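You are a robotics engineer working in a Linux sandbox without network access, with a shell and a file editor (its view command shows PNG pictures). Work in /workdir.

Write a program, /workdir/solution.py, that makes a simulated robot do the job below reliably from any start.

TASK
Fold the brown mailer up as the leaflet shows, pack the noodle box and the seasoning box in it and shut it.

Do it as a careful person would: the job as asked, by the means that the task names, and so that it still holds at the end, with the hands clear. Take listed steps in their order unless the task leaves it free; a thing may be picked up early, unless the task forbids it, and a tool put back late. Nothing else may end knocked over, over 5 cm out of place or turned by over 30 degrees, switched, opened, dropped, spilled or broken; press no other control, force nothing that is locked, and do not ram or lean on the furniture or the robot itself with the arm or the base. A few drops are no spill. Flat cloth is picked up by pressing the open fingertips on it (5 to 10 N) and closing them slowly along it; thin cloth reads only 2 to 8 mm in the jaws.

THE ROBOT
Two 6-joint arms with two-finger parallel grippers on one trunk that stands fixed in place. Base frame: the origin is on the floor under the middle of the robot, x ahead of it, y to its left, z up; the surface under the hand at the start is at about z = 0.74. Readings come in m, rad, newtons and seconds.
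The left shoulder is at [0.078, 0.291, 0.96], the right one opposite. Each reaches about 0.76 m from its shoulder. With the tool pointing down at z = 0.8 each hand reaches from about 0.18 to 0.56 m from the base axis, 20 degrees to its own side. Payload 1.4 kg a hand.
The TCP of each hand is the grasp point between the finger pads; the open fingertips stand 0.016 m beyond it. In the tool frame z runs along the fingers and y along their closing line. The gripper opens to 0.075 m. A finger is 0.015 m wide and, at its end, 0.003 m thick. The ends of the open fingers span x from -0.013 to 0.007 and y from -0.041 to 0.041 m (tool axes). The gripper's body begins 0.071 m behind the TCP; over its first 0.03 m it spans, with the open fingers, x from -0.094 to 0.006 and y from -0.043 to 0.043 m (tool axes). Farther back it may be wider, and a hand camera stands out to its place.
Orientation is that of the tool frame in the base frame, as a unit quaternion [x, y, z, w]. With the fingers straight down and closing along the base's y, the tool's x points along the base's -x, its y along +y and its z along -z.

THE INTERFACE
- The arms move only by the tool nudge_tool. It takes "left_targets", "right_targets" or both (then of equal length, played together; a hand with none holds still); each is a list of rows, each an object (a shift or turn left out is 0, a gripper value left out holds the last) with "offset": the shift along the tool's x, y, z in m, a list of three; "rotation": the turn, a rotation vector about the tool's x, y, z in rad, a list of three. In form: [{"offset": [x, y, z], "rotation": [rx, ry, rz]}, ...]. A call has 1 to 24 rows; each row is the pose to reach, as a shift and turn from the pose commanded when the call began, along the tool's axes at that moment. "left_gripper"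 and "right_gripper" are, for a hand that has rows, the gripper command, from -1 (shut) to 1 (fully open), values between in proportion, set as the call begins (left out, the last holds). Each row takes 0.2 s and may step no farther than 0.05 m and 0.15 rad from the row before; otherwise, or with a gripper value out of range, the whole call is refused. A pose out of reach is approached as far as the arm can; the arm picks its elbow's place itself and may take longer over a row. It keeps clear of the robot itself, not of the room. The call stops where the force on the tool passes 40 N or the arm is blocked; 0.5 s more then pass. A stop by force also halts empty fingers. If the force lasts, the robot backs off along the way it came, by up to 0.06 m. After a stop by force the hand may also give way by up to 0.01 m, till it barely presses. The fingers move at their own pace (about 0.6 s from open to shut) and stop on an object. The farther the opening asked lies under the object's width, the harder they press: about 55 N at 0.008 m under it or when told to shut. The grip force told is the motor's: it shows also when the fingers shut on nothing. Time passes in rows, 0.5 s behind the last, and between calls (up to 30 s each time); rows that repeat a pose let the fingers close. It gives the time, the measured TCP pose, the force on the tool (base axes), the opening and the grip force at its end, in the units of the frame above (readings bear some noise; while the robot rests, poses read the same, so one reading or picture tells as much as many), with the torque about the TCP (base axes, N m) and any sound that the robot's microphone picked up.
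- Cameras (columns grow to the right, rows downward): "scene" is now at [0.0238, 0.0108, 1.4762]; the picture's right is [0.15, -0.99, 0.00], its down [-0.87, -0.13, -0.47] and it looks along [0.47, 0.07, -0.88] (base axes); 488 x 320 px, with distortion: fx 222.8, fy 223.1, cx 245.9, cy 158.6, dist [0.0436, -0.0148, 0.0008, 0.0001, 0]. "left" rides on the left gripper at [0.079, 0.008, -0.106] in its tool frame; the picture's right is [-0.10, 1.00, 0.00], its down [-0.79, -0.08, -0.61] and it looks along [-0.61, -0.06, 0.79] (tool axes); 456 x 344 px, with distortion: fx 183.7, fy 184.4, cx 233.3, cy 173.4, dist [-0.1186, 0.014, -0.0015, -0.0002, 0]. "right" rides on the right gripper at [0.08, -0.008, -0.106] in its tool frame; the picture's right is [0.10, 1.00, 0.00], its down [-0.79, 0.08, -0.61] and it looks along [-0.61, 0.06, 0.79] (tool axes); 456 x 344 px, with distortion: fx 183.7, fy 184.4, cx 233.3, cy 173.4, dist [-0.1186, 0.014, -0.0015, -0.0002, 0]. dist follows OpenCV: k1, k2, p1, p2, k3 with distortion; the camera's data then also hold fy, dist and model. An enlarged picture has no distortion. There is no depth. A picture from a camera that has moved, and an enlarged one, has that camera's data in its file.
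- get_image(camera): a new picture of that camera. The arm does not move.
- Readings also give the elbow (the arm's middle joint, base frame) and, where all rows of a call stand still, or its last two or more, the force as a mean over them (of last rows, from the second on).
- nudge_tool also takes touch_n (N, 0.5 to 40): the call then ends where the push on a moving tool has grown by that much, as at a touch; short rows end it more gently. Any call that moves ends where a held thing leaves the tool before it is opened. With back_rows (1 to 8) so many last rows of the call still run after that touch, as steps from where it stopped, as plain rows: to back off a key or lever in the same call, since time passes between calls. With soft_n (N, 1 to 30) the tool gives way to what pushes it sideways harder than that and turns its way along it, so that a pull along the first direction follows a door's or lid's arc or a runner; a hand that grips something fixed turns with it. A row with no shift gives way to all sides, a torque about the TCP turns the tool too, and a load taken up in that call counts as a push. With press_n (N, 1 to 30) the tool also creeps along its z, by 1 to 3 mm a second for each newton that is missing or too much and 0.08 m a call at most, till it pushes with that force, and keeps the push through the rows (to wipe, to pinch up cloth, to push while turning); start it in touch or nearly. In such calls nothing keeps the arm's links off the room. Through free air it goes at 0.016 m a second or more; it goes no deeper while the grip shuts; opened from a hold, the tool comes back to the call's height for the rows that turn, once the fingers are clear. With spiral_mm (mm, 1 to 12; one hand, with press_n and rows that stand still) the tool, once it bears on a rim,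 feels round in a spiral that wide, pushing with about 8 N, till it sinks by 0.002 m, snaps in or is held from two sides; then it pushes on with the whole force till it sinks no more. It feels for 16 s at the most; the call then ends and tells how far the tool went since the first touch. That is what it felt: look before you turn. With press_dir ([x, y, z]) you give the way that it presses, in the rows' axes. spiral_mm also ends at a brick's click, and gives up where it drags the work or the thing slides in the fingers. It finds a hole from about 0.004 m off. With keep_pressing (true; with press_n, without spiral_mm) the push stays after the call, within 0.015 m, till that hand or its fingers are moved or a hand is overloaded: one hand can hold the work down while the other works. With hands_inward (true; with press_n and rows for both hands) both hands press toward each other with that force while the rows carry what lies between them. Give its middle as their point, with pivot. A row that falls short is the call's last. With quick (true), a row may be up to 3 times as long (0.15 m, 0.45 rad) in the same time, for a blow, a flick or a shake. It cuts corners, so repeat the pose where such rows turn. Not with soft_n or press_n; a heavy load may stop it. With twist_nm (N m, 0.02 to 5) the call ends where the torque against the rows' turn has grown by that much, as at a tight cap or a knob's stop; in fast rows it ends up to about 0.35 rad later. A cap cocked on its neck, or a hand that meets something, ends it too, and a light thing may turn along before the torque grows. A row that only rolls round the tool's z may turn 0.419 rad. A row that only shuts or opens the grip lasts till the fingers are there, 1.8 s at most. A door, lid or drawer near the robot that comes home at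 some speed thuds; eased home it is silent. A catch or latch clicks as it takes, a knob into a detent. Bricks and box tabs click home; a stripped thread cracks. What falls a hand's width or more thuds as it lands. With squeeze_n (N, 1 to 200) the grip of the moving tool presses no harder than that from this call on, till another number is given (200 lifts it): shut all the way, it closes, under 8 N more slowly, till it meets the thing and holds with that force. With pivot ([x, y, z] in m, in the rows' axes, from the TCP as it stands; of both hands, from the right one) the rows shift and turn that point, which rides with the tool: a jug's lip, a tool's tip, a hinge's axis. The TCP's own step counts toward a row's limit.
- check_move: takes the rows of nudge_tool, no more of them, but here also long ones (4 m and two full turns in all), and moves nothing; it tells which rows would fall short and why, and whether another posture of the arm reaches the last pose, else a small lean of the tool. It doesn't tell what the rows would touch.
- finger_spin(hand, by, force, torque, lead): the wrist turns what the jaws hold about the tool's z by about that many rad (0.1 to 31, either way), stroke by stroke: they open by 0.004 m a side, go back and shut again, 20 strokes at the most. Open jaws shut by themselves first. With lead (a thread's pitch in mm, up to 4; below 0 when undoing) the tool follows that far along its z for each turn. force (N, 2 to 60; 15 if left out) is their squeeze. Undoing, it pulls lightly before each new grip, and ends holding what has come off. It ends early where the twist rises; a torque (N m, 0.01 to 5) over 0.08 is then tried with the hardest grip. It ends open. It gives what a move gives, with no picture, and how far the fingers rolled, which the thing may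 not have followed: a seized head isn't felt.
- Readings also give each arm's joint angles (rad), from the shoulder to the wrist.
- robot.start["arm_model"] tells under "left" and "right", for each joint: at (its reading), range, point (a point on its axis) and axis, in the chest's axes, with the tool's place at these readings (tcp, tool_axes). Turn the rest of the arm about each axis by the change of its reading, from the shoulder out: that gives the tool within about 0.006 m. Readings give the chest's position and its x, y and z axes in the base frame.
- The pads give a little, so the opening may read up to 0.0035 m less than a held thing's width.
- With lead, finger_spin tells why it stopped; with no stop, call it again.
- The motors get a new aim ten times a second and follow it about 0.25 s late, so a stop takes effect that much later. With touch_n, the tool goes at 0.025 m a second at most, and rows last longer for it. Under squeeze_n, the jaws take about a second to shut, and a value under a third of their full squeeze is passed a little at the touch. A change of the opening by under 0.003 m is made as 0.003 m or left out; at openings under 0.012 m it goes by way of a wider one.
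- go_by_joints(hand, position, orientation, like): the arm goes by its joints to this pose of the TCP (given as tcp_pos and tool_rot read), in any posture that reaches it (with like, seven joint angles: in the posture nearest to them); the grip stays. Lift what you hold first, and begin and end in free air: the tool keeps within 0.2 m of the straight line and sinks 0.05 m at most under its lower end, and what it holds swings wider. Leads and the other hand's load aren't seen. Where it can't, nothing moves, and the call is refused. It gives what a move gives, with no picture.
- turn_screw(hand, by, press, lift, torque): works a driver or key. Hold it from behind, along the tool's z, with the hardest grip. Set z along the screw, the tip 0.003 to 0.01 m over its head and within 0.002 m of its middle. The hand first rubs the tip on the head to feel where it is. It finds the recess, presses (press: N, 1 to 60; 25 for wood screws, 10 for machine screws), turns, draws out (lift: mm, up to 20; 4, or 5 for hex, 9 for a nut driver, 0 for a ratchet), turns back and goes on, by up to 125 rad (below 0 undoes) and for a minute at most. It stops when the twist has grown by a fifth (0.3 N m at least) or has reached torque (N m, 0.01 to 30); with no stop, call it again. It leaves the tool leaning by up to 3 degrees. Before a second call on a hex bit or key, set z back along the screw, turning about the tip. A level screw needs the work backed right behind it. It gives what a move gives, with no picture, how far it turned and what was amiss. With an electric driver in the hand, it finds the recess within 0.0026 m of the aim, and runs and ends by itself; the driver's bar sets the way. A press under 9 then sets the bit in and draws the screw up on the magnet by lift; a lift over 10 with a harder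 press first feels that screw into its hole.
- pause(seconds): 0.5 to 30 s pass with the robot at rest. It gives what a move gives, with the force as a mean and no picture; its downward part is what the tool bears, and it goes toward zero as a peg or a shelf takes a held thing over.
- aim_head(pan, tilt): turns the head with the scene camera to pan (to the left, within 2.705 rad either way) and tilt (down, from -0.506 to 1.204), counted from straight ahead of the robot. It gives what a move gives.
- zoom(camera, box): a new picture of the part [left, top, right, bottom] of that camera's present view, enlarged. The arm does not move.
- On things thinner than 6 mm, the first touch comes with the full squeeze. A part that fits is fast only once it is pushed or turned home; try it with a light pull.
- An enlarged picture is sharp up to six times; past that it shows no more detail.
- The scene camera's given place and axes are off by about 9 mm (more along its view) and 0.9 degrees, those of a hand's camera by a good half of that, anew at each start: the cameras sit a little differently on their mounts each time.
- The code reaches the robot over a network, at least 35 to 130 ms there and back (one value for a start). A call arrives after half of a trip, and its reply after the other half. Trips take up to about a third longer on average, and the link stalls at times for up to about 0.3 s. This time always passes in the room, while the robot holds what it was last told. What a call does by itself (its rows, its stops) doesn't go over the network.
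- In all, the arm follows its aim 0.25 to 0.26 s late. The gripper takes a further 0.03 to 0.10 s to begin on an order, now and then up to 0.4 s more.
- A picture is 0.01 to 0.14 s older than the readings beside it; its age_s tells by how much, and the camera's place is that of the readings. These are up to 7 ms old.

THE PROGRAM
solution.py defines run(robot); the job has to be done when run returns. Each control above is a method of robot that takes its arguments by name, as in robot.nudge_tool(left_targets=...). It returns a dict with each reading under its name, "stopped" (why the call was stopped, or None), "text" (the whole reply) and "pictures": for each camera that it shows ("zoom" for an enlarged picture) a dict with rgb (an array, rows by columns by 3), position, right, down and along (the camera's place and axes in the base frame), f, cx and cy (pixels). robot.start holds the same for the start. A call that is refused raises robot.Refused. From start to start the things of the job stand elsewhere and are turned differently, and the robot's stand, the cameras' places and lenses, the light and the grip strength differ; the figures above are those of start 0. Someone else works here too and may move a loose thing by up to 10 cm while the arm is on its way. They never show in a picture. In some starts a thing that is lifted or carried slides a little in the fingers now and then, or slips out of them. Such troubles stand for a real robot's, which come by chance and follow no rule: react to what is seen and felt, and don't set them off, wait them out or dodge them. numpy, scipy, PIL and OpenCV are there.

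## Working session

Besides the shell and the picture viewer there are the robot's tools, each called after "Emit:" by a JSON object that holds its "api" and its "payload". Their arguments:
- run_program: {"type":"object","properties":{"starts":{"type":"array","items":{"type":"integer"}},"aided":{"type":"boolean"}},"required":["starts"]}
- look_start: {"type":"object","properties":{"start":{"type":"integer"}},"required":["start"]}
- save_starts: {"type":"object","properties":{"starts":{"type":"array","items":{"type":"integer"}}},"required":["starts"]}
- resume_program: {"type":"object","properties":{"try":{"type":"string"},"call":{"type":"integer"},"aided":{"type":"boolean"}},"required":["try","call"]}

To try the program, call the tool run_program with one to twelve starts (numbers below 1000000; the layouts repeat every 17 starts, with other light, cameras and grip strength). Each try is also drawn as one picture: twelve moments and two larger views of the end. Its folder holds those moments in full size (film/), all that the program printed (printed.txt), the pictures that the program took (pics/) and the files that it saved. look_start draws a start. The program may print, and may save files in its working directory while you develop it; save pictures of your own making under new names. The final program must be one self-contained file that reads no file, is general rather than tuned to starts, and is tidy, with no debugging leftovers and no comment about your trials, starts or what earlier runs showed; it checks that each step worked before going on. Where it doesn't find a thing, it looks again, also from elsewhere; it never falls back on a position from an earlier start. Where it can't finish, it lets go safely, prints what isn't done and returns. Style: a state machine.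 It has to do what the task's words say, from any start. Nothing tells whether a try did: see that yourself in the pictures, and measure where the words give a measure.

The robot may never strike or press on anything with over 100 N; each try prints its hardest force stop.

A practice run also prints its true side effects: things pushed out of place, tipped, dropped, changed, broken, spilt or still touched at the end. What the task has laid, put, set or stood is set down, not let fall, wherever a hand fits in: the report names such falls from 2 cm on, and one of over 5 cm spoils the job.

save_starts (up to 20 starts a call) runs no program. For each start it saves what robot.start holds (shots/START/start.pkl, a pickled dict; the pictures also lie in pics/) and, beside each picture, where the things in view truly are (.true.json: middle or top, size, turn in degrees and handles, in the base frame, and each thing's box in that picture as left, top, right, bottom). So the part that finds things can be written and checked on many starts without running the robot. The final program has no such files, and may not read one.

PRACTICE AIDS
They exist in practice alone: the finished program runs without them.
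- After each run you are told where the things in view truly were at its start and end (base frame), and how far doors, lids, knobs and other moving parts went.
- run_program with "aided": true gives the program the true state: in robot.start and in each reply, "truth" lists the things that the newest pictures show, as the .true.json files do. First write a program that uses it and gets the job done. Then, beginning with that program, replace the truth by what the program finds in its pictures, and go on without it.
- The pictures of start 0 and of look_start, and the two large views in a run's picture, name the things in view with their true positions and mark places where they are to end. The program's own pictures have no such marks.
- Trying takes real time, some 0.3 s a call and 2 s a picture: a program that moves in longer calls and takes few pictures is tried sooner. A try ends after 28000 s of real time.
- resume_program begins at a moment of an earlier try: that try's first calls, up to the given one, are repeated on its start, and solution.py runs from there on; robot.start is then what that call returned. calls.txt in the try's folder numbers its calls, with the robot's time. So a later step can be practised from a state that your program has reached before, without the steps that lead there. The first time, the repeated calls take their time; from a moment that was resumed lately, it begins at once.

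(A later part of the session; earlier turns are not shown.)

```bash
cd /workdir && cat src/g_survey.py src/h_work.py src/i_place.py
```

```text
# ---------------------------------------------------------------- finding things

class TopView:
    """A picture laid flat on the table's level: rows along x, columns along y."""

    PITCH = 5.0
    CORNER = vec(0, -900)

    def __init__(self, picture):
        rows, columns = np.mgrid[0:210, 0:360]
        self.x, self.y = self.CORNER[0] + self.PITCH * rows, self.CORNER[1] + self.PITCH * columns
        pixels, shown = picture.project(np.column_stack([self.x.ravel(), self.y.ravel(), np.full(rows.size, TABLE)]))
        pixels = pixels.reshape(*rows.shape, 2)
        self.shown = shown.reshape(rows.shape) & (picture.values(picture.covered, pixels) == 0)
        colour = np.dstack([picture.values(picture.colour[..., k], pixels) for k in range(3)])
        middle = colour[self.shown & (abs(self.x - 500) < 140) & (abs(self.y) < 480)]
        tints = middle[:, 0] - middle[:, 2]
        self.table_colour = np.median(middle[abs(tints - np.percentile(tints, 30)) < 0.08], axis=0)
        self.colour = colour - self.table_colour
        self.tint = self.colour[..., 0] - self.colour[..., 2]

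    def likely_places(self, mailer, eye, count=4):
        """Frames at which the outline of this mailer best matches the brown in the view."""
        brown = (((self.tint - 0.3) / 0.25).clip(-1, 1) * self.shown).astype(np.float32)
        half, found = 64, []
        padded = cv2.copyMakeBorder(brown, *[half] * 4, cv2.BORDER_CONSTANT, value=0)
        for yaw in range(0, 360, 5):
            shape = np.zeros((2 * half + 1,) * 2, np.uint8)
            centre = vec(400, 0, TABLE)
            for name, T in mailer.changed(frame=placed(400, 0, yaw)).frames().items():
                corners = apply(T, np.insert(PANELS[name].outline, 2, 0, 1))
                cast_down = eye + (corners - eye) * ((TABLE - eye[2]) / (corners[:, 2:] - eye[2]))
                cv2.fillPoly(shape, [((cast_down - centre)[:, 1::-1] / self.PITCH + half).round().astype(np.int32)], 1)
            ring = cv2.dilate(shape, np.ones((11, 11), np.uint8)) - shape
            score = cv2.matchTemplate(padded, (shape / shape.sum() - ring / ring.sum()).astype(np.float32), cv2.TM_CCORR)
            score[(abs(self.x - 450) > 280) | (abs(self.y) > 450)] = -9
            best = np.unravel_index(score.argmax(), score.shape)
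            found.append((score[best], self.x[best], self.y[best], yaw))
        places = []
        for _, x, y, yaw in sorted(found, reverse=True):
            if all(abs(wrap(yaw - other[2])) > 12 for other in places):
                places.append((x, y, yaw))
        return [placed(*p) for p in places[:count]]

    def table_bounds(self, mailer):
        """The table's near edge, its right and left ends, and the line at which the leaflet begins."""
        flat = apply(inverse(mailer.frame), np.dstack([self.x, self.y, np.full(self.x.shape, TABLE)]))
        blank = np.min([panel.outside(flat) for panel in PANELS.values()], axis=0) < 25
        known = self.shown & ~blank
        bare = self.colour.mean(2) - 2 * abs(self.tint)

        def brink(places, where, axis):
            """The first of these rows or columns at which the table falls away."""
            profile = np.ma.median(np.ma.masked_array(bare, ~where), axis=axis)[places]
            drops = np.flatnonzero((profile[:-4] - profile[4:]).filled(0) > 0.22)
            return places[drops[0] + 2] if len(drops) else places[-1]

        middle = known & (abs(self.y) < 450)
        near = self.x[brink(np.arange(78, 32, -1), middle, 1), 0]
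        band = known & (self.x > near + 30) & (self.x < near + 400)
        right, left = (self.y[0, brink(180 + s * np.arange(90, 150), band, 0)] for s in (-1, 1))
        printed = (self.tint > 0.3) & middle & (self.x > near + 380)
        printed = cv2.erode(printed.astype(np.uint8), np.ones((5, 5), np.uint8)) > 0
        return near, right, left, min(self.x[printed].min(initial=1100) - 55, near + 530)


BOX_SIZES = {"noodle box": vec(130, 54, 22), "seasoning box": vec(80, 48, 18)}


class Box:
    """One of the two boxes; its frame lies under its middle, with x along its length."""

    def __init__(self, name, frame):
        self.name, self.frame = name, frame

    @property
    def size(self):
        return BOX_SIZES[self.name]

    def points(self, counts=(9, 5, 2)):
        spans = [np.linspace(*ends, n) for ends, n in zip(((-0.5, 0.5), (-0.5, 0.5), (0, 1)), counts)]
        return apply(self.frame, np.array(block(*spans)) * self.size)


def find_box(name, picture, white, level=TABLE, near=None):
    """The box as it lies on this level, known by its colour, or None. `white` is the table's colour."""
    red, green, blue = np.moveaxis(picture.colour - white, 2, 0)
    if name == "noodle box":
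        mask = (blue - red > 0.45) & (blue - green > 0.15)
    else:
        mask = (green - red > 0.25) & (green - blue > 0.1)
    size = BOX_SIZES[name]
    contours = cv2.findContours(cv2.morphologyEx(mask.astype(np.uint8), cv2.MORPH_CLOSE, np.ones((3, 3), np.uint8)),
                                cv2.RETR_EXTERNAL, cv2.CHAIN_APPROX_NONE)[0]
    pixels = [c[:, 0].astype(float) for c in contours if len(c) >= 8]
    spots = [picture.on_level(p, level + size[2] / 2)[:, :2] for p in pixels]
    directions = np.array([(cos(a), sin(a)) for a in range(0, 360, 10)])
    best = 4.5, None
    for spot in spots:
        middle = (spot.min(0) + spot.max(0)) / 2
        if not (100 < middle[0] < 850 and abs(middle[1]) < 800) or (near is not None and np.linalg.norm(middle - near[:2]) > 160):
            continue
        parts = [i for i, other in enumerate(spots) if np.linalg.norm(other - middle, axis=1).max() < 0.75 * size[0]]
        if not parts:
            continue
        (x, y), sides, yaw = cv2.minAreaRect(np.vstack([spots[i] for i in parts]).astype(np.float32))
        extent = (np.vstack([pixels[i] for i in parts]) @ directions.T).max(0) + 1.1
        scale = np.linalg.norm(picture.eye[:3, 3] - (x, y, level)) / picture.focus[0]

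        def misses(v):
            corners = Box(name, shift(z=level - TABLE) @ placed(*v)).points((2, 2, 2))
            return scale * ((picture.project(corners)[0] @ directions.T).max(0) - extent)

        fit = least_squares(misses, (x, y, yaw + 90 * (sides[0] < sides[1])), loss="soft_l1", f_scale=2)
        miss = np.median(abs(fit.fun)) / max(1.0, 0.5 * scale)
        if miss < best[0]:
            best = miss, Box(name, shift(z=level - TABLE) @ placed(*fit.x))
    return best[1]


# ---------------------------------------------------------------- looking and getting about

VIEW_TURNS = [(-15, 0, 0), (10, 30, 70), (-45, -35, -60), (-40, 35, -75), (8, -30, -80), (-45, -30, 85),
              (-55, 20, 30), (5, -40, 25), (-10, 42, -20)]
LYING = vec(4, 4, 0.2, 0.05, 0.05, 2)


class Worker(Rig):
    """The robot with what it knows of the table, the mailer and the boxes."""

    def __init__(self, robot):
        super().__init__(robot)
        for arm in self.arms:
            arm.mount = inverse(arm.forward(arm.joints)) @ reported_pose(robot.start["pictures"][arm.name])
        self.head_error = np.zeros(6)
        self.head = None
        self.mailer = None
        self.boxes = {}
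        self.near_edge, self.right_end, self.left_end, self.far_limit = 100.0, -500.0, 500.0, 640.0
        self.white = None
        self.sightings, self.places = [], []

    def solids(self):
        """What hides the mailer or its outline: the robot, and the floor before the table."""
        floor = Solid(block((60, self.near_edge + 5), (-700, 700), (TABLE - 1, TABLE)))
        return ([s for arm in self.arms for s in arm_solids(arm, arm.joints, arm.width)]
                + [(floor, np.eye(4)), (TRUNK[0], np.eye(4))])

    def room(self, arm, but=()):
        other = self.other(arm)
        points = [mailer_points(self.mailer, but)] if self.mailer else []
        points += [box.points() for name, box in self.boxes.items() if name not in but]
        return Room(points, self.far_limit, arm_solids(other, other.joints, other.width))

    def travel(self, arm, goal, width=None, rest=0, keep=18.0):
        """Takes a hand through free air to a pose, or to joint angles."""
        if goal.ndim == 2:
            goal, margin = arm.solve(goal)
            if margin < 0:
                raise Trouble("a pose lies out of the %s arm's reach" % arm.name)
        widest = arm.width if width is None else max(width, arm.width)
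        way = plan_way(arm, arm.aimed, goal, widest, self.room(arm), keep)
        if way is None:
            raise Trouble("the %s arm finds no free way" % arm.name)
        self.sweep(arm, way, width, rest)

    def park(self, *arms):
        for arm in arms or self.arms:
            goal = vec(-1.2, 0.2, 1.55, 1.25, np.pi / 2, 0)
            if abs(arm.aimed - goal).max() > 0.05:
                self.travel(arm, goal)

    def scene(self, points=None, border=12):
        """A picture from the head, enlarged to these points if there are any."""
        if points is None or self.head is None:
            data = self.robot.get_image(camera="scene")["pictures"]["scene"]
            self.head = {**data, "rgb": data["rgb"] * 0}
        if points is not None:
            whole = Picture(self.head, reported_pose(self.head) @ twist(self.head_error))
            pixels = whole.project(points)[0]
            low, high = pixels.min(0) - border, pixels.max(0) + border
            half = np.minimum(max(((high - low) / whole.size).max(), 1 / 6), 1) * whole.size / 2
            middle = np.clip((low + high) / 2, half, whole.size - half)
            box = [int(round(v)) for v in np.r_[middle - half, middle + half]]
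            data = self.robot.zoom(camera="scene", box=box)["pictures"]["zoom"]
        picture = Picture(data, reported_pose(data) @ twist(self.head_error), self.solids())
        picture.reported = reported_pose(data)
        return picture

    def hand_picture(self, arm):
        data = self.robot.get_image(camera=arm.name)["pictures"][arm.name]
        return Picture(data, arm.camera_pose(arm.joints), self.solids())

    def search_mailer(self, shape):
        """Finds the mailer, folded like `shape`, anywhere on the table."""
        picture = self.scene()
        fits = [Fit(shape.changed(frame=T), [picture], vec(10, 10, 0.2, 0.05, 0.05, 4))
                for T in TopView(picture).likely_places(shape, picture.eye[:3, 3])]
        best = max(fits, key=lambda fit: fit.score)
        if best.share < 0.45:
            raise Trouble("the mailer is not to be seen")
        self.mailer = best.mailer

    def survey(self):
        self.near_edge = 100.0
        view = TopView(self.scene())
        self.white = view.table_colour
        self.near_edge, self.right_end, self.left_end, self.far_limit = view.table_bounds(self.mailer)

    def look_at_mailer(self, *guesses, arms=(), spread=LYING):
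        """Fits the mailer's place and creases anew, also from these guesses of the creases last worked on."""
        for attempt in range(2):
            known = self.mailer
            shapes = [known] + [known.changed(guess) for guess in guesses]
            pictures = [self.scene(np.vstack([shape.corners() for shape in shapes]))]
            pictures += [self.hand_picture(arm) for arm in arms]
            loose = {h: 3.0 for h in HINGES if any(abs(a) > 5 and hangs_on(h, n) for n, a in known.angles.items())}
            loose.update({h: 9.0 for guess in guesses for h in guess})
            keep_look(self, pictures, guesses, spread)
            fit = max((Fit(shape, pictures, spread, loose) for shape in shapes), key=lambda f: f.score)
            if fit.share < 0.6:
                fit = max(fit, Fit(fit.mailer, pictures, spread * 4, loose), key=lambda f: f.score)
            if fit.share > 0.5 and fit.count > 40:
                T = fit.mailer.frame
                self.mailer = fit.mailer.changed(frame=placed(*T[:2, 3], yaw_of(T)))
                seen_log(self, fit, loose)
                return fit
            seen_log(self, fit, loose)
            if not attempt:
                self.search_mailer(known)
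        raise Trouble("the mailer does not look as it should")

    def look_at_box(self, name):
        """Finds a box on the table: where it was last seen, else anywhere."""
        last = self.boxes[name].frame[:3, 3] if name in self.boxes else None
        spots = [(x, y, TABLE) for y in (480, -480, 0) for x in (self.near_edge + 230,)]
        if name == "seasoning box":
            spots = spots[1:] + spots[:1]
        for spot, half in [(last, 110)] * (last is not None) + [(spot, 270) for spot in spots]:
            box = find_box(name, self.scene(spot + half * vec((-1, -1, 0), (-1, 1, 0), (1, -1, 0), (1, 1, 0))), self.white)
            if box and half > 110:
                box = find_box(name, self.scene(box.points()), self.white) or box
            if box:
                self.boxes[name] = box
                return box
        raise Trouble("the %s is not to be seen" % name)

    def view_pose(self, arm, turns, chance):
        """Joint angles at which the hand is turned about so and its camera shows much of the blank."""
        room, best = self.room(arm), (70, None)
        eye = Picture(self.robot.start["pictures"][arm.name], np.eye(4))
        outline = np.vstack([PANELS[n].outline for n in NAMES])
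        outline = apply(self.mailer.frame, np.insert(outline, 2, 0, 1))
        for k in range(60):
            at = apply(self.mailer.frame, (*chance.uniform((-130, -70), (130, 180)), chance.uniform(60, 140)))
            pitch, lean, roll = np.radians(turns) * (1 - k / 150)
            azimuth = np.arctan2(*(at - arm.base)[1::-1])
            R = about_z(azimuth) @ about_y(pitch) @ about_x(arm.side * lean) @ about_z(arm.side * roll) @ FINGERS_DOWN
            q, margin = arm.solve(pose(at, R))
            if margin > 0.1:
                eye.eye = arm.camera_pose(q)
                pixels, shown = eye.project(outline)
                count = 100 * (shown & (pixels[:, 1] < 150 + 0.5 * abs(pixels[:, 0] - eye.centre[0]))).mean()
                count = 70 + count - 0.3 * k
                if count > best[0] and room.gap(arm_solids(arm, q, FULL_WIDTH)) > 35:
                    best = count, q
        return best[1]

    def learn_errors(self, views):
        """Looks at the flat blank with all cameras and fits the robot's hidden errors to it."""
        session, chance = len(self.places), np.random.default_rng(len(self.places))
        picture = self.scene(self.mailer.corners())
        fit = Fit(self.mailer, [picture], vec(8, 8, 8, 1, 1, 2))
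        self.sightings.append(Sighting(None, picture.reported, picture, fit, session))
        self.places.append(self.mailer.frame)
        for arm in self.arms:
            known = sum(s.arm is arm for s in self.sightings) >= 3
            goals = [q for q in (self.view_pose(arm, t, chance) for t in VIEW_TURNS[:views]) if q is not None]
            pictures = []
            while goals:
                goal = goals.pop(int(np.argmin([abs(q - arm.aimed).max() for q in goals])))
                self.travel(arm, goal, FULL_WIDTH, rest=2, keep=30)
                picture = self.hand_picture(arm)
                fit = Fit(self.mailer, [picture], vec(5, 5, 5, 1, 1, 1) * (1 if known else 4))
                pictures.append(picture)
                if fit.count > 60 and fit.share > 0.55:
                    self.sightings.append(Sighting(arm, arm.joints, picture, fit, session))
            if len(pictures) >= 3:
                arm.ends = finger_ends(arm, pictures)
            self.park(arm)
        self.head_error, self.places, misses = calibrate(self.arms, self.head_error, self.sightings, self.places)
        self.mailer = Mailer(self.places[-1])
        return misses


# ---------------------------------------------------------------- moving things about

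BLANK_MIDDLE = vec(0, 60, 0)


def line(A, B, step=15.0, swing=5.0, about=(0, 0, 0)):
    """Poses from A to B, on which the point `about` goes straight."""
    P = pose(about)
    n = max(1, int(np.ceil((vec(*apart(A @ P, B @ P)) / (step, swing)).max())))
    return [between(A @ P, B @ P, k / n) @ inverse(P) for k in range(n + 1)]


class Mover(Worker):

    def work_place(self):
        """Where the blank's walls are raised: before the robot, with the lid to the nearer side."""
        return placed(min(400, self.far_limit - 225), 0, 0 if self.mailer.frame[0, 0] > 0 else 180)

    def blank_way(self, overshoot=1.0):
        """The blank's frames on its way to the work place: first along, then round."""
        now, middle = self.mailer.frame, pose(BLANK_MIDDLE)
        goal = between(now @ middle, self.work_place() @ middle, overshoot) @ inverse(middle)
        arrived = pose(apply(goal, BLANK_MIDDLE) - apply(now, BLANK_MIDDLE)) @ now
        if apart(now, goal)[1] < 15:
            return line(now, goal, about=BLANK_MIDDLE)
        return line(now, arrived)[:-1] + line(arrived, goal, about=BLANK_MIDDLE)

    def drag(self, ways, depth=6.0):
        """Presses shut fingertips on what lies under their first poses and draws it through the others."""
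        for arm, way in ways.items():
            self.travel(arm, shift(z=30) @ way[0], 0)
        self.move({arm: [shift(z=z) @ way[0] for z in (14, 6, 1, -3, -depth)] for arm, way in ways.items()})
        leads = {arm: pose(9 * unit(way[-1][:3, 3] - way[-2][:3, 3] + 1e-6) - depth * EZ) for arm, way in ways.items()}
        self.move({arm: [shift(z=-depth) @ T for T in way[1:]] + [leads[arm] @ way[-1]] for arm, way in ways.items()},
                  step=18, rest=2)
        self.move({arm: [shift(z=5) @ arm.pose, shift(z=45) @ arm.pose] for arm in ways})

    def track(self, arm, spot, way, both):
        """The poses of a fingertip that stays on this spot of the blank, as far along its way as it can."""
        poses = []
        for frame in way:
            at = apply(frame, (*spot, CARD))
            T = hand(at, -EZ, arm.base - at)
            if at[0] < max(self.near_edge + 35, 265) or (both and arm.side * at[1] < 70) or arm.margin([T, shift(z=45) @ T]) < 0.08:
                break
            poses.append(T)
        return poses

    def stroke(self, way):
        """Tracks for one hand that draws the blank along, or for two that also turn it."""
        spots = [p for p in np.array(block(range(-210, 211, 15), range(-105, 280, 15), (0,)))[:, :2]
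                 if all(min(panel.outside(p + d) for panel in PANELS.values()) < 0
                        for d in 17 * vec((1, 1), (1, -1), (-1, 1), (-1, -1)))]
        off = [np.linalg.norm(spot - BLANK_MIDDLE[:2]) for spot in spots]
        along = apply(way[-1], BLANK_MIDDLE) - apply(way[0], BLANK_MIDDLE)
        if np.linalg.norm(along) > 90:
            way = line(way[0], pose(along) @ way[0])
            tracks = [(self.track(arm, spot, way, False), r, arm) for arm in self.arms
                      for spot, r in zip(spots, off) if r < 130]
            poses, _, arm = max(tracks, key=lambda t: len(t[0]) - t[1] / 15)
            ways = {arm: poses}
        else:
            ways = {arm: max(((self.track(arm, spot, way, True), r) for spot, r in zip(spots, off) if r > 100),
                             key=lambda t: len(t[0]) + min(t[1], 170) / 100)[0] for arm in self.arms}
        count = min(len(poses) for poses in ways.values())
        if count < 2:
            raise Trouble("no hand can slide the blank")
        return {arm: poses[:count] for arm, poses in ways.items()}, way[count - 1]

    def slide_blank(self):
        for _ in range(9):
            far, turned = apart(self.mailer.frame, self.work_place())
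            if far < 15 and turned < 4:
                return
            ways, reached = self.stroke(self.blank_way(1.25))
            self.drag(ways)
            self.mailer = Mailer(between(self.mailer.frame, reached, 0.75))
            self.park()
            self.look_at_mailer(spread=LYING * 3)
            log("stroke", [a.name for a in ways], reached[:2, 3], yaw_of(reached), self.mailer.frame[:2, 3], yaw_of(self.mailer.frame))
        raise Trouble("the blank does not come to the work place")

    def grasps(self, frame):
        """Ways to take a box by its long sides, in its own frame; the upright ones first."""
        return [turn(EY, lean, (0, 0, 5)) @ turn(EX, tilt, (0, 0, 5)) @ hand(vec(0, 0, 5), -EZ, s * EX)
                for lean in (0, 15, -15, 30, -30, 45, -45) for tilt in (0,) for s in (1, -1)]

    def can_reach(self, arm, poses, width, room, gap=3.0):
        solved = [arm.solve(T) for T in poses]
        return (min(m for _, m in solved) > 0.05
                and all(room.gap(arm_solids(arm, q, width)) > gap for q, _ in solved))

    def draw_nearer(self, arm, box):
        """Draws a box that lies too far off toward the arm, with a fingertip on its top."""
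        top = apply(box.frame, box.size[2] * EZ)
        inward = unit((arm.base - top) * (1, 1, 0))
        for lean in range(20, 70, 5):
            T = hand(top + 5 * sin(lean) * EZ, -cos(lean) * EZ - sin(lean) * inward, inward)
            if arm.margin([T, shift(z=30) @ T]) > 0.08:
                return self.drag({arm: line(T, pose(110 * inward) @ T)}, depth=8)
        raise Trouble("the %s lies out of reach" % box.name)

    def take_box(self, arm, name, grasp):
        """Grips the box where it now lies; tells whether it is in the fingers."""
        box = self.boxes[name]
        T = box.frame @ grasp
        self.travel(arm, shift(z=45) @ T, FULL_WIDTH, rest=1)
        seen = find_box(name, self.hand_picture(arm), self.white, near=box.frame[:3, 3])
        turned = seen and wrap(2 * (yaw_of(seen.frame) - yaw_of(box.frame))) / 2
        log("box by hand", seen and seen.frame[:2, 3] - box.frame[:2, 3], turned)
        if seen is None or np.linalg.norm(seen.frame[:2, 3] - box.frame[:2, 3]) > 25 or abs(turned) > 10:
            return False
        box.frame = placed(*seen.frame[:2, 3], yaw_of(box.frame) + turned)
        T = box.frame @ grasp
        self.move({arm: [shift(z=35) @ T]})
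        self.move({arm: [T]}, step=12, rest=1)
        self.grip({arm: 0}, squeeze_n=25)
        if abs(arm.width - box.size[1]) > 6:
            self.grip({arm: FULL_WIDTH})
            self.move({arm: [shift(z=45) @ T]})
            return False
        return True

    def clear_box(self, name, taken):
        """Sets a box aside unless it lies clear of the points in `taken` and in reach."""
        for _ in range(5):
            box = self.look_at_box(name)
            arm = self.left if box.frame[1, 3] > 0 else self.right
            room = self.room(arm, but=[name])

            def spare(frame):
                return np.linalg.norm(Box(name, frame).points((5, 3, 1))[:, None, :2] - taken[:, :2], axis=2).min()

            grasps = [g for g in self.grasps(box.frame) if self.can_reach(
                arm, [box.frame @ g, shift(z=45) @ box.frame @ g], FULL_WIDTH, room, gap=-3)]
            if grasps and spare(box.frame) > 40:
                return
            if not grasps:
                self.draw_nearer(arm, box)
                self.park(arm)
                continue
            homes = [placed(x, arm.side * y, yaw) for y in range(450, 640, 20)
                     for x in self.near_edge + vec(85, 130, 180, 230) for yaw in range(0, 360, 30)
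                     if self.right_end + 55 < arm.side * y < self.left_end - 55 and x > 300]
            homes.sort(key=lambda H: sum(apart(H, box.frame)) + 100 * abs(H[1, 0]))
            plans = ((g, H) for H in homes if spare(H) > 55 for g in grasps[:2]
                     if Box(name, H).points()[:, 1].min() > self.right_end + 15
                     and self.can_reach(arm, [shift(z=12) @ T @ g for T in line(box.frame, H, 50, 20)], 60, room))
            grasp, home = next(plans, (None, None))
            if grasp is None:
                raise Trouble("there is no room to set the %s aside" % name)
            if self.take_box(arm, name, grasp):
                self.move({arm: [shift(z=12) @ box.frame @ grasp, shift(z=12) @ home @ grasp]}, step=20)
                self.move({arm: [shift(z=-1) @ home @ grasp]}, step=6, rest=1)
                self.grip({arm: FULL_WIDTH})
                self.move({arm: [shift(z=45) @ home @ grasp]})
                self.boxes[name] = Box(name, home)
            self.park(arm)
        raise Trouble("the %s does not get out of the way" % name)

    def make_room(self):
        taken = [mailer_points(Mailer(frame))[::12] for frame in self.blank_way()[::2]]
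        taken = np.vstack(taken + [block(np.linspace(200, 640, 16), np.linspace(-370, 370, 25), (TABLE,))])
        for name in BOX_SIZES:
            self.clear_box(name, taken)
```

```bash
cd /workdir && cat src/j_fold.py src/k_steps.py
```

```text
# ---------------------------------------------------------------- folding

FINGER_END = np.array(block((-9, 6), (-3, 3), (0,)), float)
PEEL_WIDTH = 30.0


def set_angle(folded):
    """The angle to which a crease springs back after it has been held at this fold."""
    return 0.64 * folded - 7


def attitude(azimuth, lean, camera, side=1):
    """A hand that leans from the vertical to point toward an azimuth, with its camera toward another.

    The azimuths count from the mailer's x axis, or from its mirror image if `side` is -1.
    """
    pointing = vec(side * cos(azimuth) * sin(lean), sin(azimuth) * sin(lean), -cos(lean))
    return hand((0, 0, 0), pointing, vec(side * cos(camera), sin(camera), 0))


def schedule(side, *keys):
    """The attitude for each angle of a crease, from keys (angle, azimuth, lean, camera)."""
    angles, *columns = zip(*keys)
    return lambda angle: attitude(*(np.interp(angle, angles, c) for c in columns), side)


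def ramp(*keys):
    """The function that runs straight through these keys (argument, value)."""
    return lambda x: np.interp(x, *zip(*keys))


def touching(point, direction, turned):
    """Pose of a shut hand whose fingers' end meets a face at this point, going in this direction."""
    R = pose(R=turned[:3, :3])
    return pose(point - direction * (apply(R, FINGER_END) @ direction).max()) @ R


class Folder(Mover):

    def arm_toward(self, direction):
        """The arm on the side to which this direction of the mailer's frame points."""
        return self.left if (self.mailer.frame[:3, :3] @ direction)[1] > 0 else self.right

    def approach(self, arm, T, width):
        """Goes to a pose near the mailer and makes sure that the mailer still lies there."""
        before = self.mailer.frame
        self.travel(arm, T, width, keep=10)
        self.look_at_mailer()
        far, turned = apart(before, self.mailer.frame)
        if far > 6 or turned > 3:
            raise Trouble("the mailer has been moved")

    def hold_down(self, arm, spot, turned, force):
        """Pins the mailer with shut fingertips on a spot that lies flat on the table."""
        T = self.mailer.frame @ touching(vec(*spot, CARD), -EZ, turned)
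        self.approach(arm, T @ shift(z=-45), 0)
        self.move({arm: [T @ shift(z=-8), T, arm.pushing(shift(z=-2) @ T, -force * EZ)]}, step=10, rest=1)
        say(self, arm, tag="hold")
        if abs(arm.pose[2, 3] - T[2, 3]) > 7 or arm.push[2] > -force / 2:
            raise Trouble("the %s hand does not bear on the card" % arm.name)

    def pinch(self, arm, grasp, opening=26.0):
        """Takes an upright panel between the fingers; `grasp` is the hand's pose in the mailer's frame."""
        self.approach(arm, self.mailer.frame @ grasp @ shift(z=-55), opening)
        T = self.mailer.frame @ grasp
        self.move({arm: [T @ shift(z=-45), T]}, step=15, rest=1)
        self.grip({arm: 0})
        say(self, arm, tag="pinch")

    def let_go(self, arm):
        """Lifts fingertips off the card that they pin."""
        T = shift(z=14) @ arm.pose
        self.move({arm: [arm.pose, T]}, step=7, rest=1)
        self.move({arm: [T @ shift(z=-45)]})
        say(self, arm, tag="let go")

    def release(self, arm, opening=26.0):
        """Opens the fingers and draws them back."""
        self.grip({arm: opening})
        self.move({arm: [arm.aim @ shift(z=-55)]}, step=20)

    def slip_under(self, arm, T, outward):
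        """Brings shut fingertips down beside a raised edge and slides them to the pose T under it, off the table."""
        T = shift(z=max(0, TABLE + 8 - T[2, 3])) @ T
        self.travel(arm, pose(32 * outward + 25 * EZ) @ T, 0)
        self.move({arm: [pose(30 * outward + 4 * EZ) @ T]}, step=12, rest=1)
        say(self, arm, tag="beside %.1f" % (T[2, 3] - TABLE + 4))
        sunk = np.clip(T[2, 3] + 4 - arm.pose[2, 3], 0, 8)
        self.move({arm: [pose(22 * outward + sunk * EZ) @ T, pose(sunk * EZ) @ T]}, step=8)
        say(self, arm, tag="under")

    def peel(self, arm, edge, inward, length, force, camera):
        """Bends a flat panel up by the friction of a finger that presses on its free edge.

        `inward` is the azimuth from the edge to the crease, `force` what it takes to break the crease.
        """
        frame = self.mailer.frame
        turned, edge = pose(R=frame[:3, :3]) @ attitude(inward, 4, camera), apply(frame, (*edge, 0))
        inward = frame[:3, :3] @ vec(cos(inward), sin(inward), 0)
        radial = 2.7 * force

        def finger_at(along, height):
            return pose(edge + (along + PEEL_WIDTH / 2) * inward + (height + 1) * EZ) @ turned

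        self.travel(arm, finger_at(-14, 35), PEEL_WIDTH)
        self.move({arm: [finger_at(-14, 8), arm.pushing(finger_at(-14, -3), -5 * EZ),
                         arm.pushing(finger_at(-2, -3), (radial + 1) * inward - 4 * EZ)]}, step=8, rest=1)
        say(self, arm, tag="edge")
        way = []
        for a in range(5, 61, 5):
            across = force * min(1, a / 20)
            push = (radial * cos(a) + across * sin(a)) * inward + (across * cos(a) - radial * sin(a)) * EZ
            way.append(arm.pushing(finger_at(length * (1 - cos(a)) - 2, length * sin(a)), push))
        self.move({arm: way}, step=9, rest=1)
        say(self, arm, tag="peeled")
        top = length * sin(60)
        self.move({arm: [finger_at(length / 2, top + 2), finger_at(-12, top + 8), finger_at(-20, top + 28)]}, step=12)

    def bearing(self, angles, panel, spot, turned):
        """Pose of a shut hand that bears on a spot of a panel's outer face when the mailer is folded so."""
        frame = self.mailer.changed(angles).frames()[panel]
        return touching(apply(frame, (*spot, 0)), frame[:3, 2], self.mailer.frame @ turned), frame[:3, 2]

    def bend(self, arm, hinge, spot, turned, start, goal, seconds=10.0, effort=None, give=None):
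        """Pushes a panel round its crease, lets the fold set and leaves the panel as it springs back.

        At each angle, `turned` gives the hand's attitude, `effort` its force and `give` how the parent panel yields.
        """
        effort = effort or ramp((start, 0), (start + 30, 2))

        def at(angle):
            angles = {hinge: angle, **({PANELS[hinge].parent: give(angle)} if give else {})}
            return self.bearing(angles, hinge, spot, turned(angle))

        brisk = min(goal, 130)
        stages = [np.linspace(start, brisk, int((brisk - start) / 9) + 2)]
        stages += [[angle] for angle in np.linspace(brisk, goal, int(np.ceil((goal - brisk) / 4)) + 1)[1:]]
        for angles in stages:
            self.move({arm: [arm.pushing(at(a)[0], effort(a) * at(a)[1]) for a in angles]}, step=12, rest=1)
        T, normal = at(goal)
        for _ in range(3):
            short = (T[:3, 3] - arm.pose[:3, 3]) @ normal
            say(self, arm, tag="bend %s %.0f short %.1f" % (hinge, goal, short))
            if short < 1.0 or arm.push @ normal > 18:
                break
            self.move({arm: [pose(min(short, 4) * normal) @ arm.aim]}, rest=1)
        self.read(self.robot.pause(seconds=seconds))
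        say(self, arm, tag="held")
        self.move({arm: [at(a)[0] for a in np.linspace(goal, set_angle(goal) - 16, 7)]}, step=15)
        self.mailer = self.mailer.changed({hinge: set_angle(goal)})
        if hinge in ("front", "back"):
            self.mailer = self.mailer.changed({(hinge + " ear", side): -16 for side in (1, -1)})

    def look_at_crease(self, hinge, top=110):
        self.look_at_mailer(*[{hinge: a} for a in range(0, top, 22) if abs(a - self.mailer.angles[hinge]) > 11])
        return self.mailer.angles[hinge]


# ---------------------------------------------------------------- the leaflet's steps

SIDE_CREASES = "outer", "top", "inner"


def side_angles(side, outer, upper):
    """A side wall's creases, with the fold `upper` shared by the two along its top."""
    return {("outer", side): outer, ("top", side): upper / 2, ("inner", side): upper / 2}


class Builder(Folder):

    @property
    def far(self):
        """The end of the mailer's x axis that points away from the robot, while its lid lies to a side."""
        return 1 if self.mailer.frame[0, 0] > 0 else -1

    def lift_flap(self):
        """Bends the tuck flap a little, so that a finger gets under the lid."""
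        holder, worker = self.arm_toward(-EY), self.arm_toward(EY)
        self.hold_down(holder, (0, 195), attitude(90, 45, 180, self.far), 20)
        self.peel(worker, (0, 293.6), 270, 56.6, 5.2, 90 + 90 * self.far)
        self.let_go(holder)
        self.mailer = self.mailer.changed({"flap": 24})
        self.park()
        self.look_at_crease("flap", 40)

    def lift_front(self):
        holder, worker = self.arm_toward(EY), self.arm_toward(-EY)
        self.hold_down(holder, (30 * self.far, 0), attitude(270, 45, 180, self.far), 20)
        self.peel(worker, (30 * self.far, -121), 90, 62, 5.3, 90 + 90 * self.far)
        self.let_go(holder)
        self.mailer = self.mailer.changed({"front": 24})
        self.park()
        self.look_at_crease("front", 40)

    def fold_back(self):
        holder, worker = self.arm_toward(-EY), self.arm_toward(EY)
        self.hold_down(holder, (0, -32), attitude(90, 58, 180, self.far), 15)
        outward = self.mailer.frame[:3, 1]
        if self.mailer.angles["back"] < 40:
            start, flap = self.mailer.angles["back"], self.mailer.angles["flap"]

            def under_flap(back, lid, flap):
                angles = {"back": back, "lid": lid, "flap": flap}
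                return self.bearing(angles, "flap", (0, 275), attitude(270, 55, 180, self.far))

            self.slip_under(worker, under_flap(start, 0, flap - 6)[0], outward)
            way = [under_flap(a, 12 * min(1, (a - start) / 24), flap + 5 * min(1, (a - start) / 24))
                   for a in (start + 4, start + 8, *np.linspace(start + 12, 104, 13))]
            self.move({worker: [worker.pushing(T, normal) for T, normal in way]}, step=20, rest=1)
            say(self, worker, tag="raise")
            self.read(self.robot.pause(seconds=5))
            self.move({worker: [under_flap(a, lid, flap)[0] for a, lid in ((92, 9), (80, 5), (68, 2), (56, 0), (44, 0))]},
                      step=25)
            self.mailer = self.mailer.changed({"back": 54})
            if self.look_at_crease("back") < 40:
                raise Trouble("the back wall does not come up")
        turned = schedule(self.far, (95, 270, 65, 180), (140, 270, 35, 180))
        start = self.mailer.angles["back"] - 10
        T = self.bearing({"back": start}, "back", (0, 108), turned(start))[0]
        self.travel(worker, pose(80 * outward + 5 * EZ) @ T, 0, keep=8)
        self.bend(worker, "back", (0, 108), turned, start, 150, 25, ramp((50, 0), (80, 3), (134, 4), (146, 10)))
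        self.move({worker: [pose(60 * outward + 10 * EZ) @ worker.pose]})
        self.let_go(holder)
        self.park()
        self.look_at_crease("back")

    def fold_front(self):
        holder, worker = self.arm_toward(EY), self.arm_toward(-EY)
        self.hold_down(holder, (-24 * self.far, 25), attitude(28, 28, 180, self.far), 15)
        outward, spot = -self.mailer.frame[:3, 1], (-24 * self.far, -106)
        turned = schedule(self.far, (40, 90, 55, 180), (100, 90, 60, 180))
        start = self.mailer.angles["front"]
        self.slip_under(worker, self.bearing({"front": start - 6}, "front", spot, turned(start))[0], outward)
        self.bend(worker, "front", spot, turned, start + 4, 156, 25, ramp((25, 0), (45, 3), (134, 3), (146, 10)))
        self.move({worker: [pose(40 * outward + 40 * EZ) @ worker.pose]})
        self.let_go(holder)
        self.park()
        self.look_at_crease("front")

    def front_grasp(self, x, lean, side):
        """A hand that pinches the front wall and leans toward this end of it."""
        wall = inverse(self.mailer.frame) @ self.mailer.frames()["front"]
        return pose(apply(wall, (x * side, -98, CARD / 2))) @ attitude(180, lean, 0, side)

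    def face_front(self):
        """Turns the mailer by its front wall so that this faces the robot."""
        arm, grasp = self.arm_toward(EY), self.front_grasp(35, 20, -self.far)
        self.pinch(arm, grasp)
        goal = placed(380, 0, -90)
        self.move({arm: [T @ grasp for T in line(self.mailer.frame, goal)]}, step=20, swing=5, rest=2)
        say(self, arm, tag="turned")
        self.release(arm)
        self.mailer = self.mailer.changed(frame=goal)
        self.park(arm)
        self.look_at_mailer(spread=LYING * 2)

    def hold_front(self, side, force):
        """The hand that does not work on this side pinches the front wall and presses the mailer on the table."""
        holder, grasp = self.arm_toward(-side * EX), self.front_grasp(26, 47, -side)
        self.pinch(holder, grasp)
        self.move({holder: [self.press_on(holder, grasp, force)]}, step=4, rest=1)
        return holder

    def fold_in(self, arm, hinge, spot, turned, least, give=None):
        """Folds an ear or a wing over, further each time, until it stays at the angle `least`."""
        rest = self.look_at_crease(hinge)
        for goal in (156, 161, 166):
            if rest >= least:
                return
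            T = self.bearing({hinge: rest - 14}, hinge, spot, turned(rest - 14))[0]
            self.travel(arm, T @ shift(z=-40), 0, keep=8)
            self.bend(arm, hinge, spot, turned, rest - 14, goal, give=give)
            self.move({arm: [arm.pose @ shift(z=-60)]})
            rest = self.look_at_crease(hinge)
        if rest < least:
            raise Trouble("the %s springs back" % hinge[0])

    def fold_ears(self, side):
        worker, holder = self.arm_toward(side * EX), self.hold_front(side, 14)
        back = self.mailer.angles["back"]
        locked = self.mailer.angles["inner", -side] > 70
        self.fold_in(worker, ("back ear", side), (134 * side, 83), schedule(side, (20, 193, 49, 285), (145, 110, 47, 250)),
                     85, ramp((100, back), (147, back if locked else min(back, 76))))
        self.fold_in(worker, ("front ear", side), (137 * side, -83), schedule(side, (20, 163, 40, 217), (145, 188, 38, 195)), 85)
        if self.mailer.angles["back"] < 85:
            self.right_back(side)
        self.park(worker)
        self.unhold(side)

    def unhold(self, side):
        holder = self.arm_toward(-side * EX)
        self.move({holder: [holder.pose]})
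        self.release(holder)
        self.park(holder)
        self.look_at_mailer()

    def press_on(self, arm, grasp, force):
        """The pose at which a hand that pinches the mailer presses it on the table."""
        return arm.pushing(self.mailer.frame @ grasp, -force * EZ)

    def look_at_side(self, side, *guesses):
        """Fits a side wall from guesses (outer crease, the two upper creases together)."""
        self.look_at_mailer(*[side_angles(side, *guess) for guess in guesses])
        angles = self.mailer.angles
        return angles["outer", side], angles["top", side] + angles["inner", side]

    def raise_side(self, side):
        """Tilts the mailer so that a finger gets under a side flap, and folds this up."""
        worker, holder = self.arm_toward(side * EX), self.arm_toward(-side * EX)
        grasp, turned = self.front_grasp(26, 47, -side), attitude(180, 55, 270, side)
        self.pinch(holder, grasp)
        frame = self.mailer.frame
        outward = side * frame[:3, 0]

        def under(angle, radius):
            return self.bearing({("outer", side): angle}, ("outer", side), (side * (SIDE_X + radius), -35), turned)

        self.travel(worker, pose(40 * outward + 30 * EZ) @ under(0, 125)[0], 0)
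        self.move({holder: [frame @ turn(EY, -7 * side, (-SIDE_X * side, 0, 0)) @ grasp]}, step=5, swing=2, rest=1)
        say(self, holder, tag="tilted")
        self.slip_under(worker, under(0, 112)[0], outward)
        self.move({holder: [self.press_on(holder, grasp, 12)], worker: [under(12, 114)[0]]}, step=6, swing=2, rest=1)
        say(self, worker, holder, tag="level")
        way = [under(*key) for key in ((22, 114), (32, 112), (42, 108), (50, 95), (56, 75), (60, 52))]
        self.move({worker: [worker.pushing(T, 1.5 * normal) for T, normal in way]}, step=14)
        say(self, worker, tag="raised")
        self.bend(worker, ("outer", side), (side * (SIDE_X + 52), -35), lambda angle: turned, 66, 96, 6)
        self.move({worker: [pose(70 * outward + 10 * EZ) @ worker.pose]})
        self.park(worker)
        if self.look_at_side(side, (50, 0), (35, 0), (0, 0), (50, 30))[0] < 35:
            raise Trouble("the side wall does not come up")

    def right_back(self, side):
        """Brings the back wall upright again, by a push on a wing of the lid."""
        worker, turned = self.arm_toward(side * EX), attitude(172, 55, 0, side)
        start = self.mailer.angles["back"] - 9
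        way = [self.bearing({"back": a}, ("wing", side), (125 * side, 190), turned)[0] for a in np.linspace(start, 93, 6)]
        self.travel(worker, way[0] @ shift(z=-50), 0, keep=10)
        self.move({worker: way}, step=15, rest=2)
        say(self, worker, tag="upright")
        self.move({worker: way[-2:1:-1] + [way[2] @ shift(z=-60)]}, step=12)
        say(self, worker, tag="left")
        self.mailer = self.mailer.changed({"back": 84})

    def astride(self, side, angles, depth, tilt, width=None):
        """An open hand with one fingertip on the inner wall, `depth` from its crease, and the other outside.

        Gives its pose, the way the fingertip pushes and the opening at which the other one meets the outer wall.
        """
        turned = turn(EY, side * tilt) @ attitude(90, 40 - tilt / 5, 270)
        angles = {(name, side): a for name, a in zip(SIDE_CREASES, angles)}
        T, normal = self.bearing(angles, ("inner", side), (side * (INNER_X + depth), -5), turned)
        if width is None:
            width = (SIDE_X + CARD / 2 - side * (inverse(self.mailer.frame) @ T)[0, 3]) / cos(tilt) - 2
        across = T[:3, 1] * np.sign(side * T[:3, 1] @ self.mailer.frame[:3, 0])
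        return pose((width / 2 + 2) * across) @ T, normal, width

    def roll_side(self, side):
        worker = self.arm_toward(side * EX)
        outward = side * self.mailer.frame[:3, 0]
        opening = self.astride(side, (90, 90, 0), 18, 55)[2]

        def opened(outer, top, force):
            T, normal, _ = self.astride(side, (outer, top, 0), 18, 55, opening)
            return worker.pushing(T, force * normal - 5 * (top / 90) ** 2 * outward)

        start = self.mailer.angles["outer", side] - 5
        self.travel(worker, pose(35 * outward) @ opened(start, 0, 0), opening, keep=8)
        self.move({worker: [opened(a, 0, 1) for a in np.linspace(start, 90, 5)]}, step=12)
        for tops in ((8, 20, 35), (50, 65), (80, 92)):
            self.move({worker: [opened(90, top, 7) for top in tops]}, step=6, rest=1)
            say(self, worker, tag="top %d" % tops[-1])
        for top, inner, depth, tilt, down in ((95, 15, 22, 45, 6), (95, 30, 28, 28, 5), (95, 46, 35, 10, 3), (95, 60, 42, 0, 1)):
            T, _, width = self.astride(side, (90, top, inner), depth, tilt)
            self.move({worker: [worker.pushing(T, -5 * outward - down * EZ)]}, {worker: width}, swing=5, rest=1, squeeze_n=25)
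            say(self, worker, tag="close %d" % width)
        home = 0
        for tilt in (0,) + (8, -2) * 7:
            at = shift(side * (SIDE_X + CARD / 2 - worker.width / 2), -5, 24)
            T = self.mailer.frame @ at @ turn(EY, side * tilt) @ attitude(90, 40, 270)
            self.move({worker: [worker.pushing(T, -3 * outward - 3 * EZ)]}, {worker: 0}, swing=4, rest=1, squeeze_n=25)
            say(self, worker, tag="rock %d" % tilt)
            home += worker.width < 10.3
            if home == 2:
                break
        self.move({worker: [worker.pose]})
        self.grip({worker: worker.width + 20})
        self.move({worker: [shift(z=75) @ worker.aim]}, step=20)
        self.mailer = self.mailer.changed(side_angles(side, 90, 180))
        self.park(worker)
        self.look_at_side(side, (90, 180), (50, 100))
        say(self, worker, tag="rolled")

    def seat_side(self, side):
        """Presses on the rolled wall's top, so that its tabs go home."""
        worker = self.arm_toward(side * EX)
        T = self.mailer.frame @ touching(vec(92 * side, 0, 67), -EZ, attitude(90, 30, 0, side))
        self.travel(worker, shift(z=25) @ T, 0, keep=10)
        self.move({worker: [shift(z=6) @ T, T]}, step=8, rest=1)
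        for force in (10, 22):
            self.move({worker: [worker.pushing(shift(z=-1) @ T, -force * EZ)]}, rest=2)
            say(self, worker, tag="seat %d %s" % (force, worker.force))
        self.let_go(worker)
```

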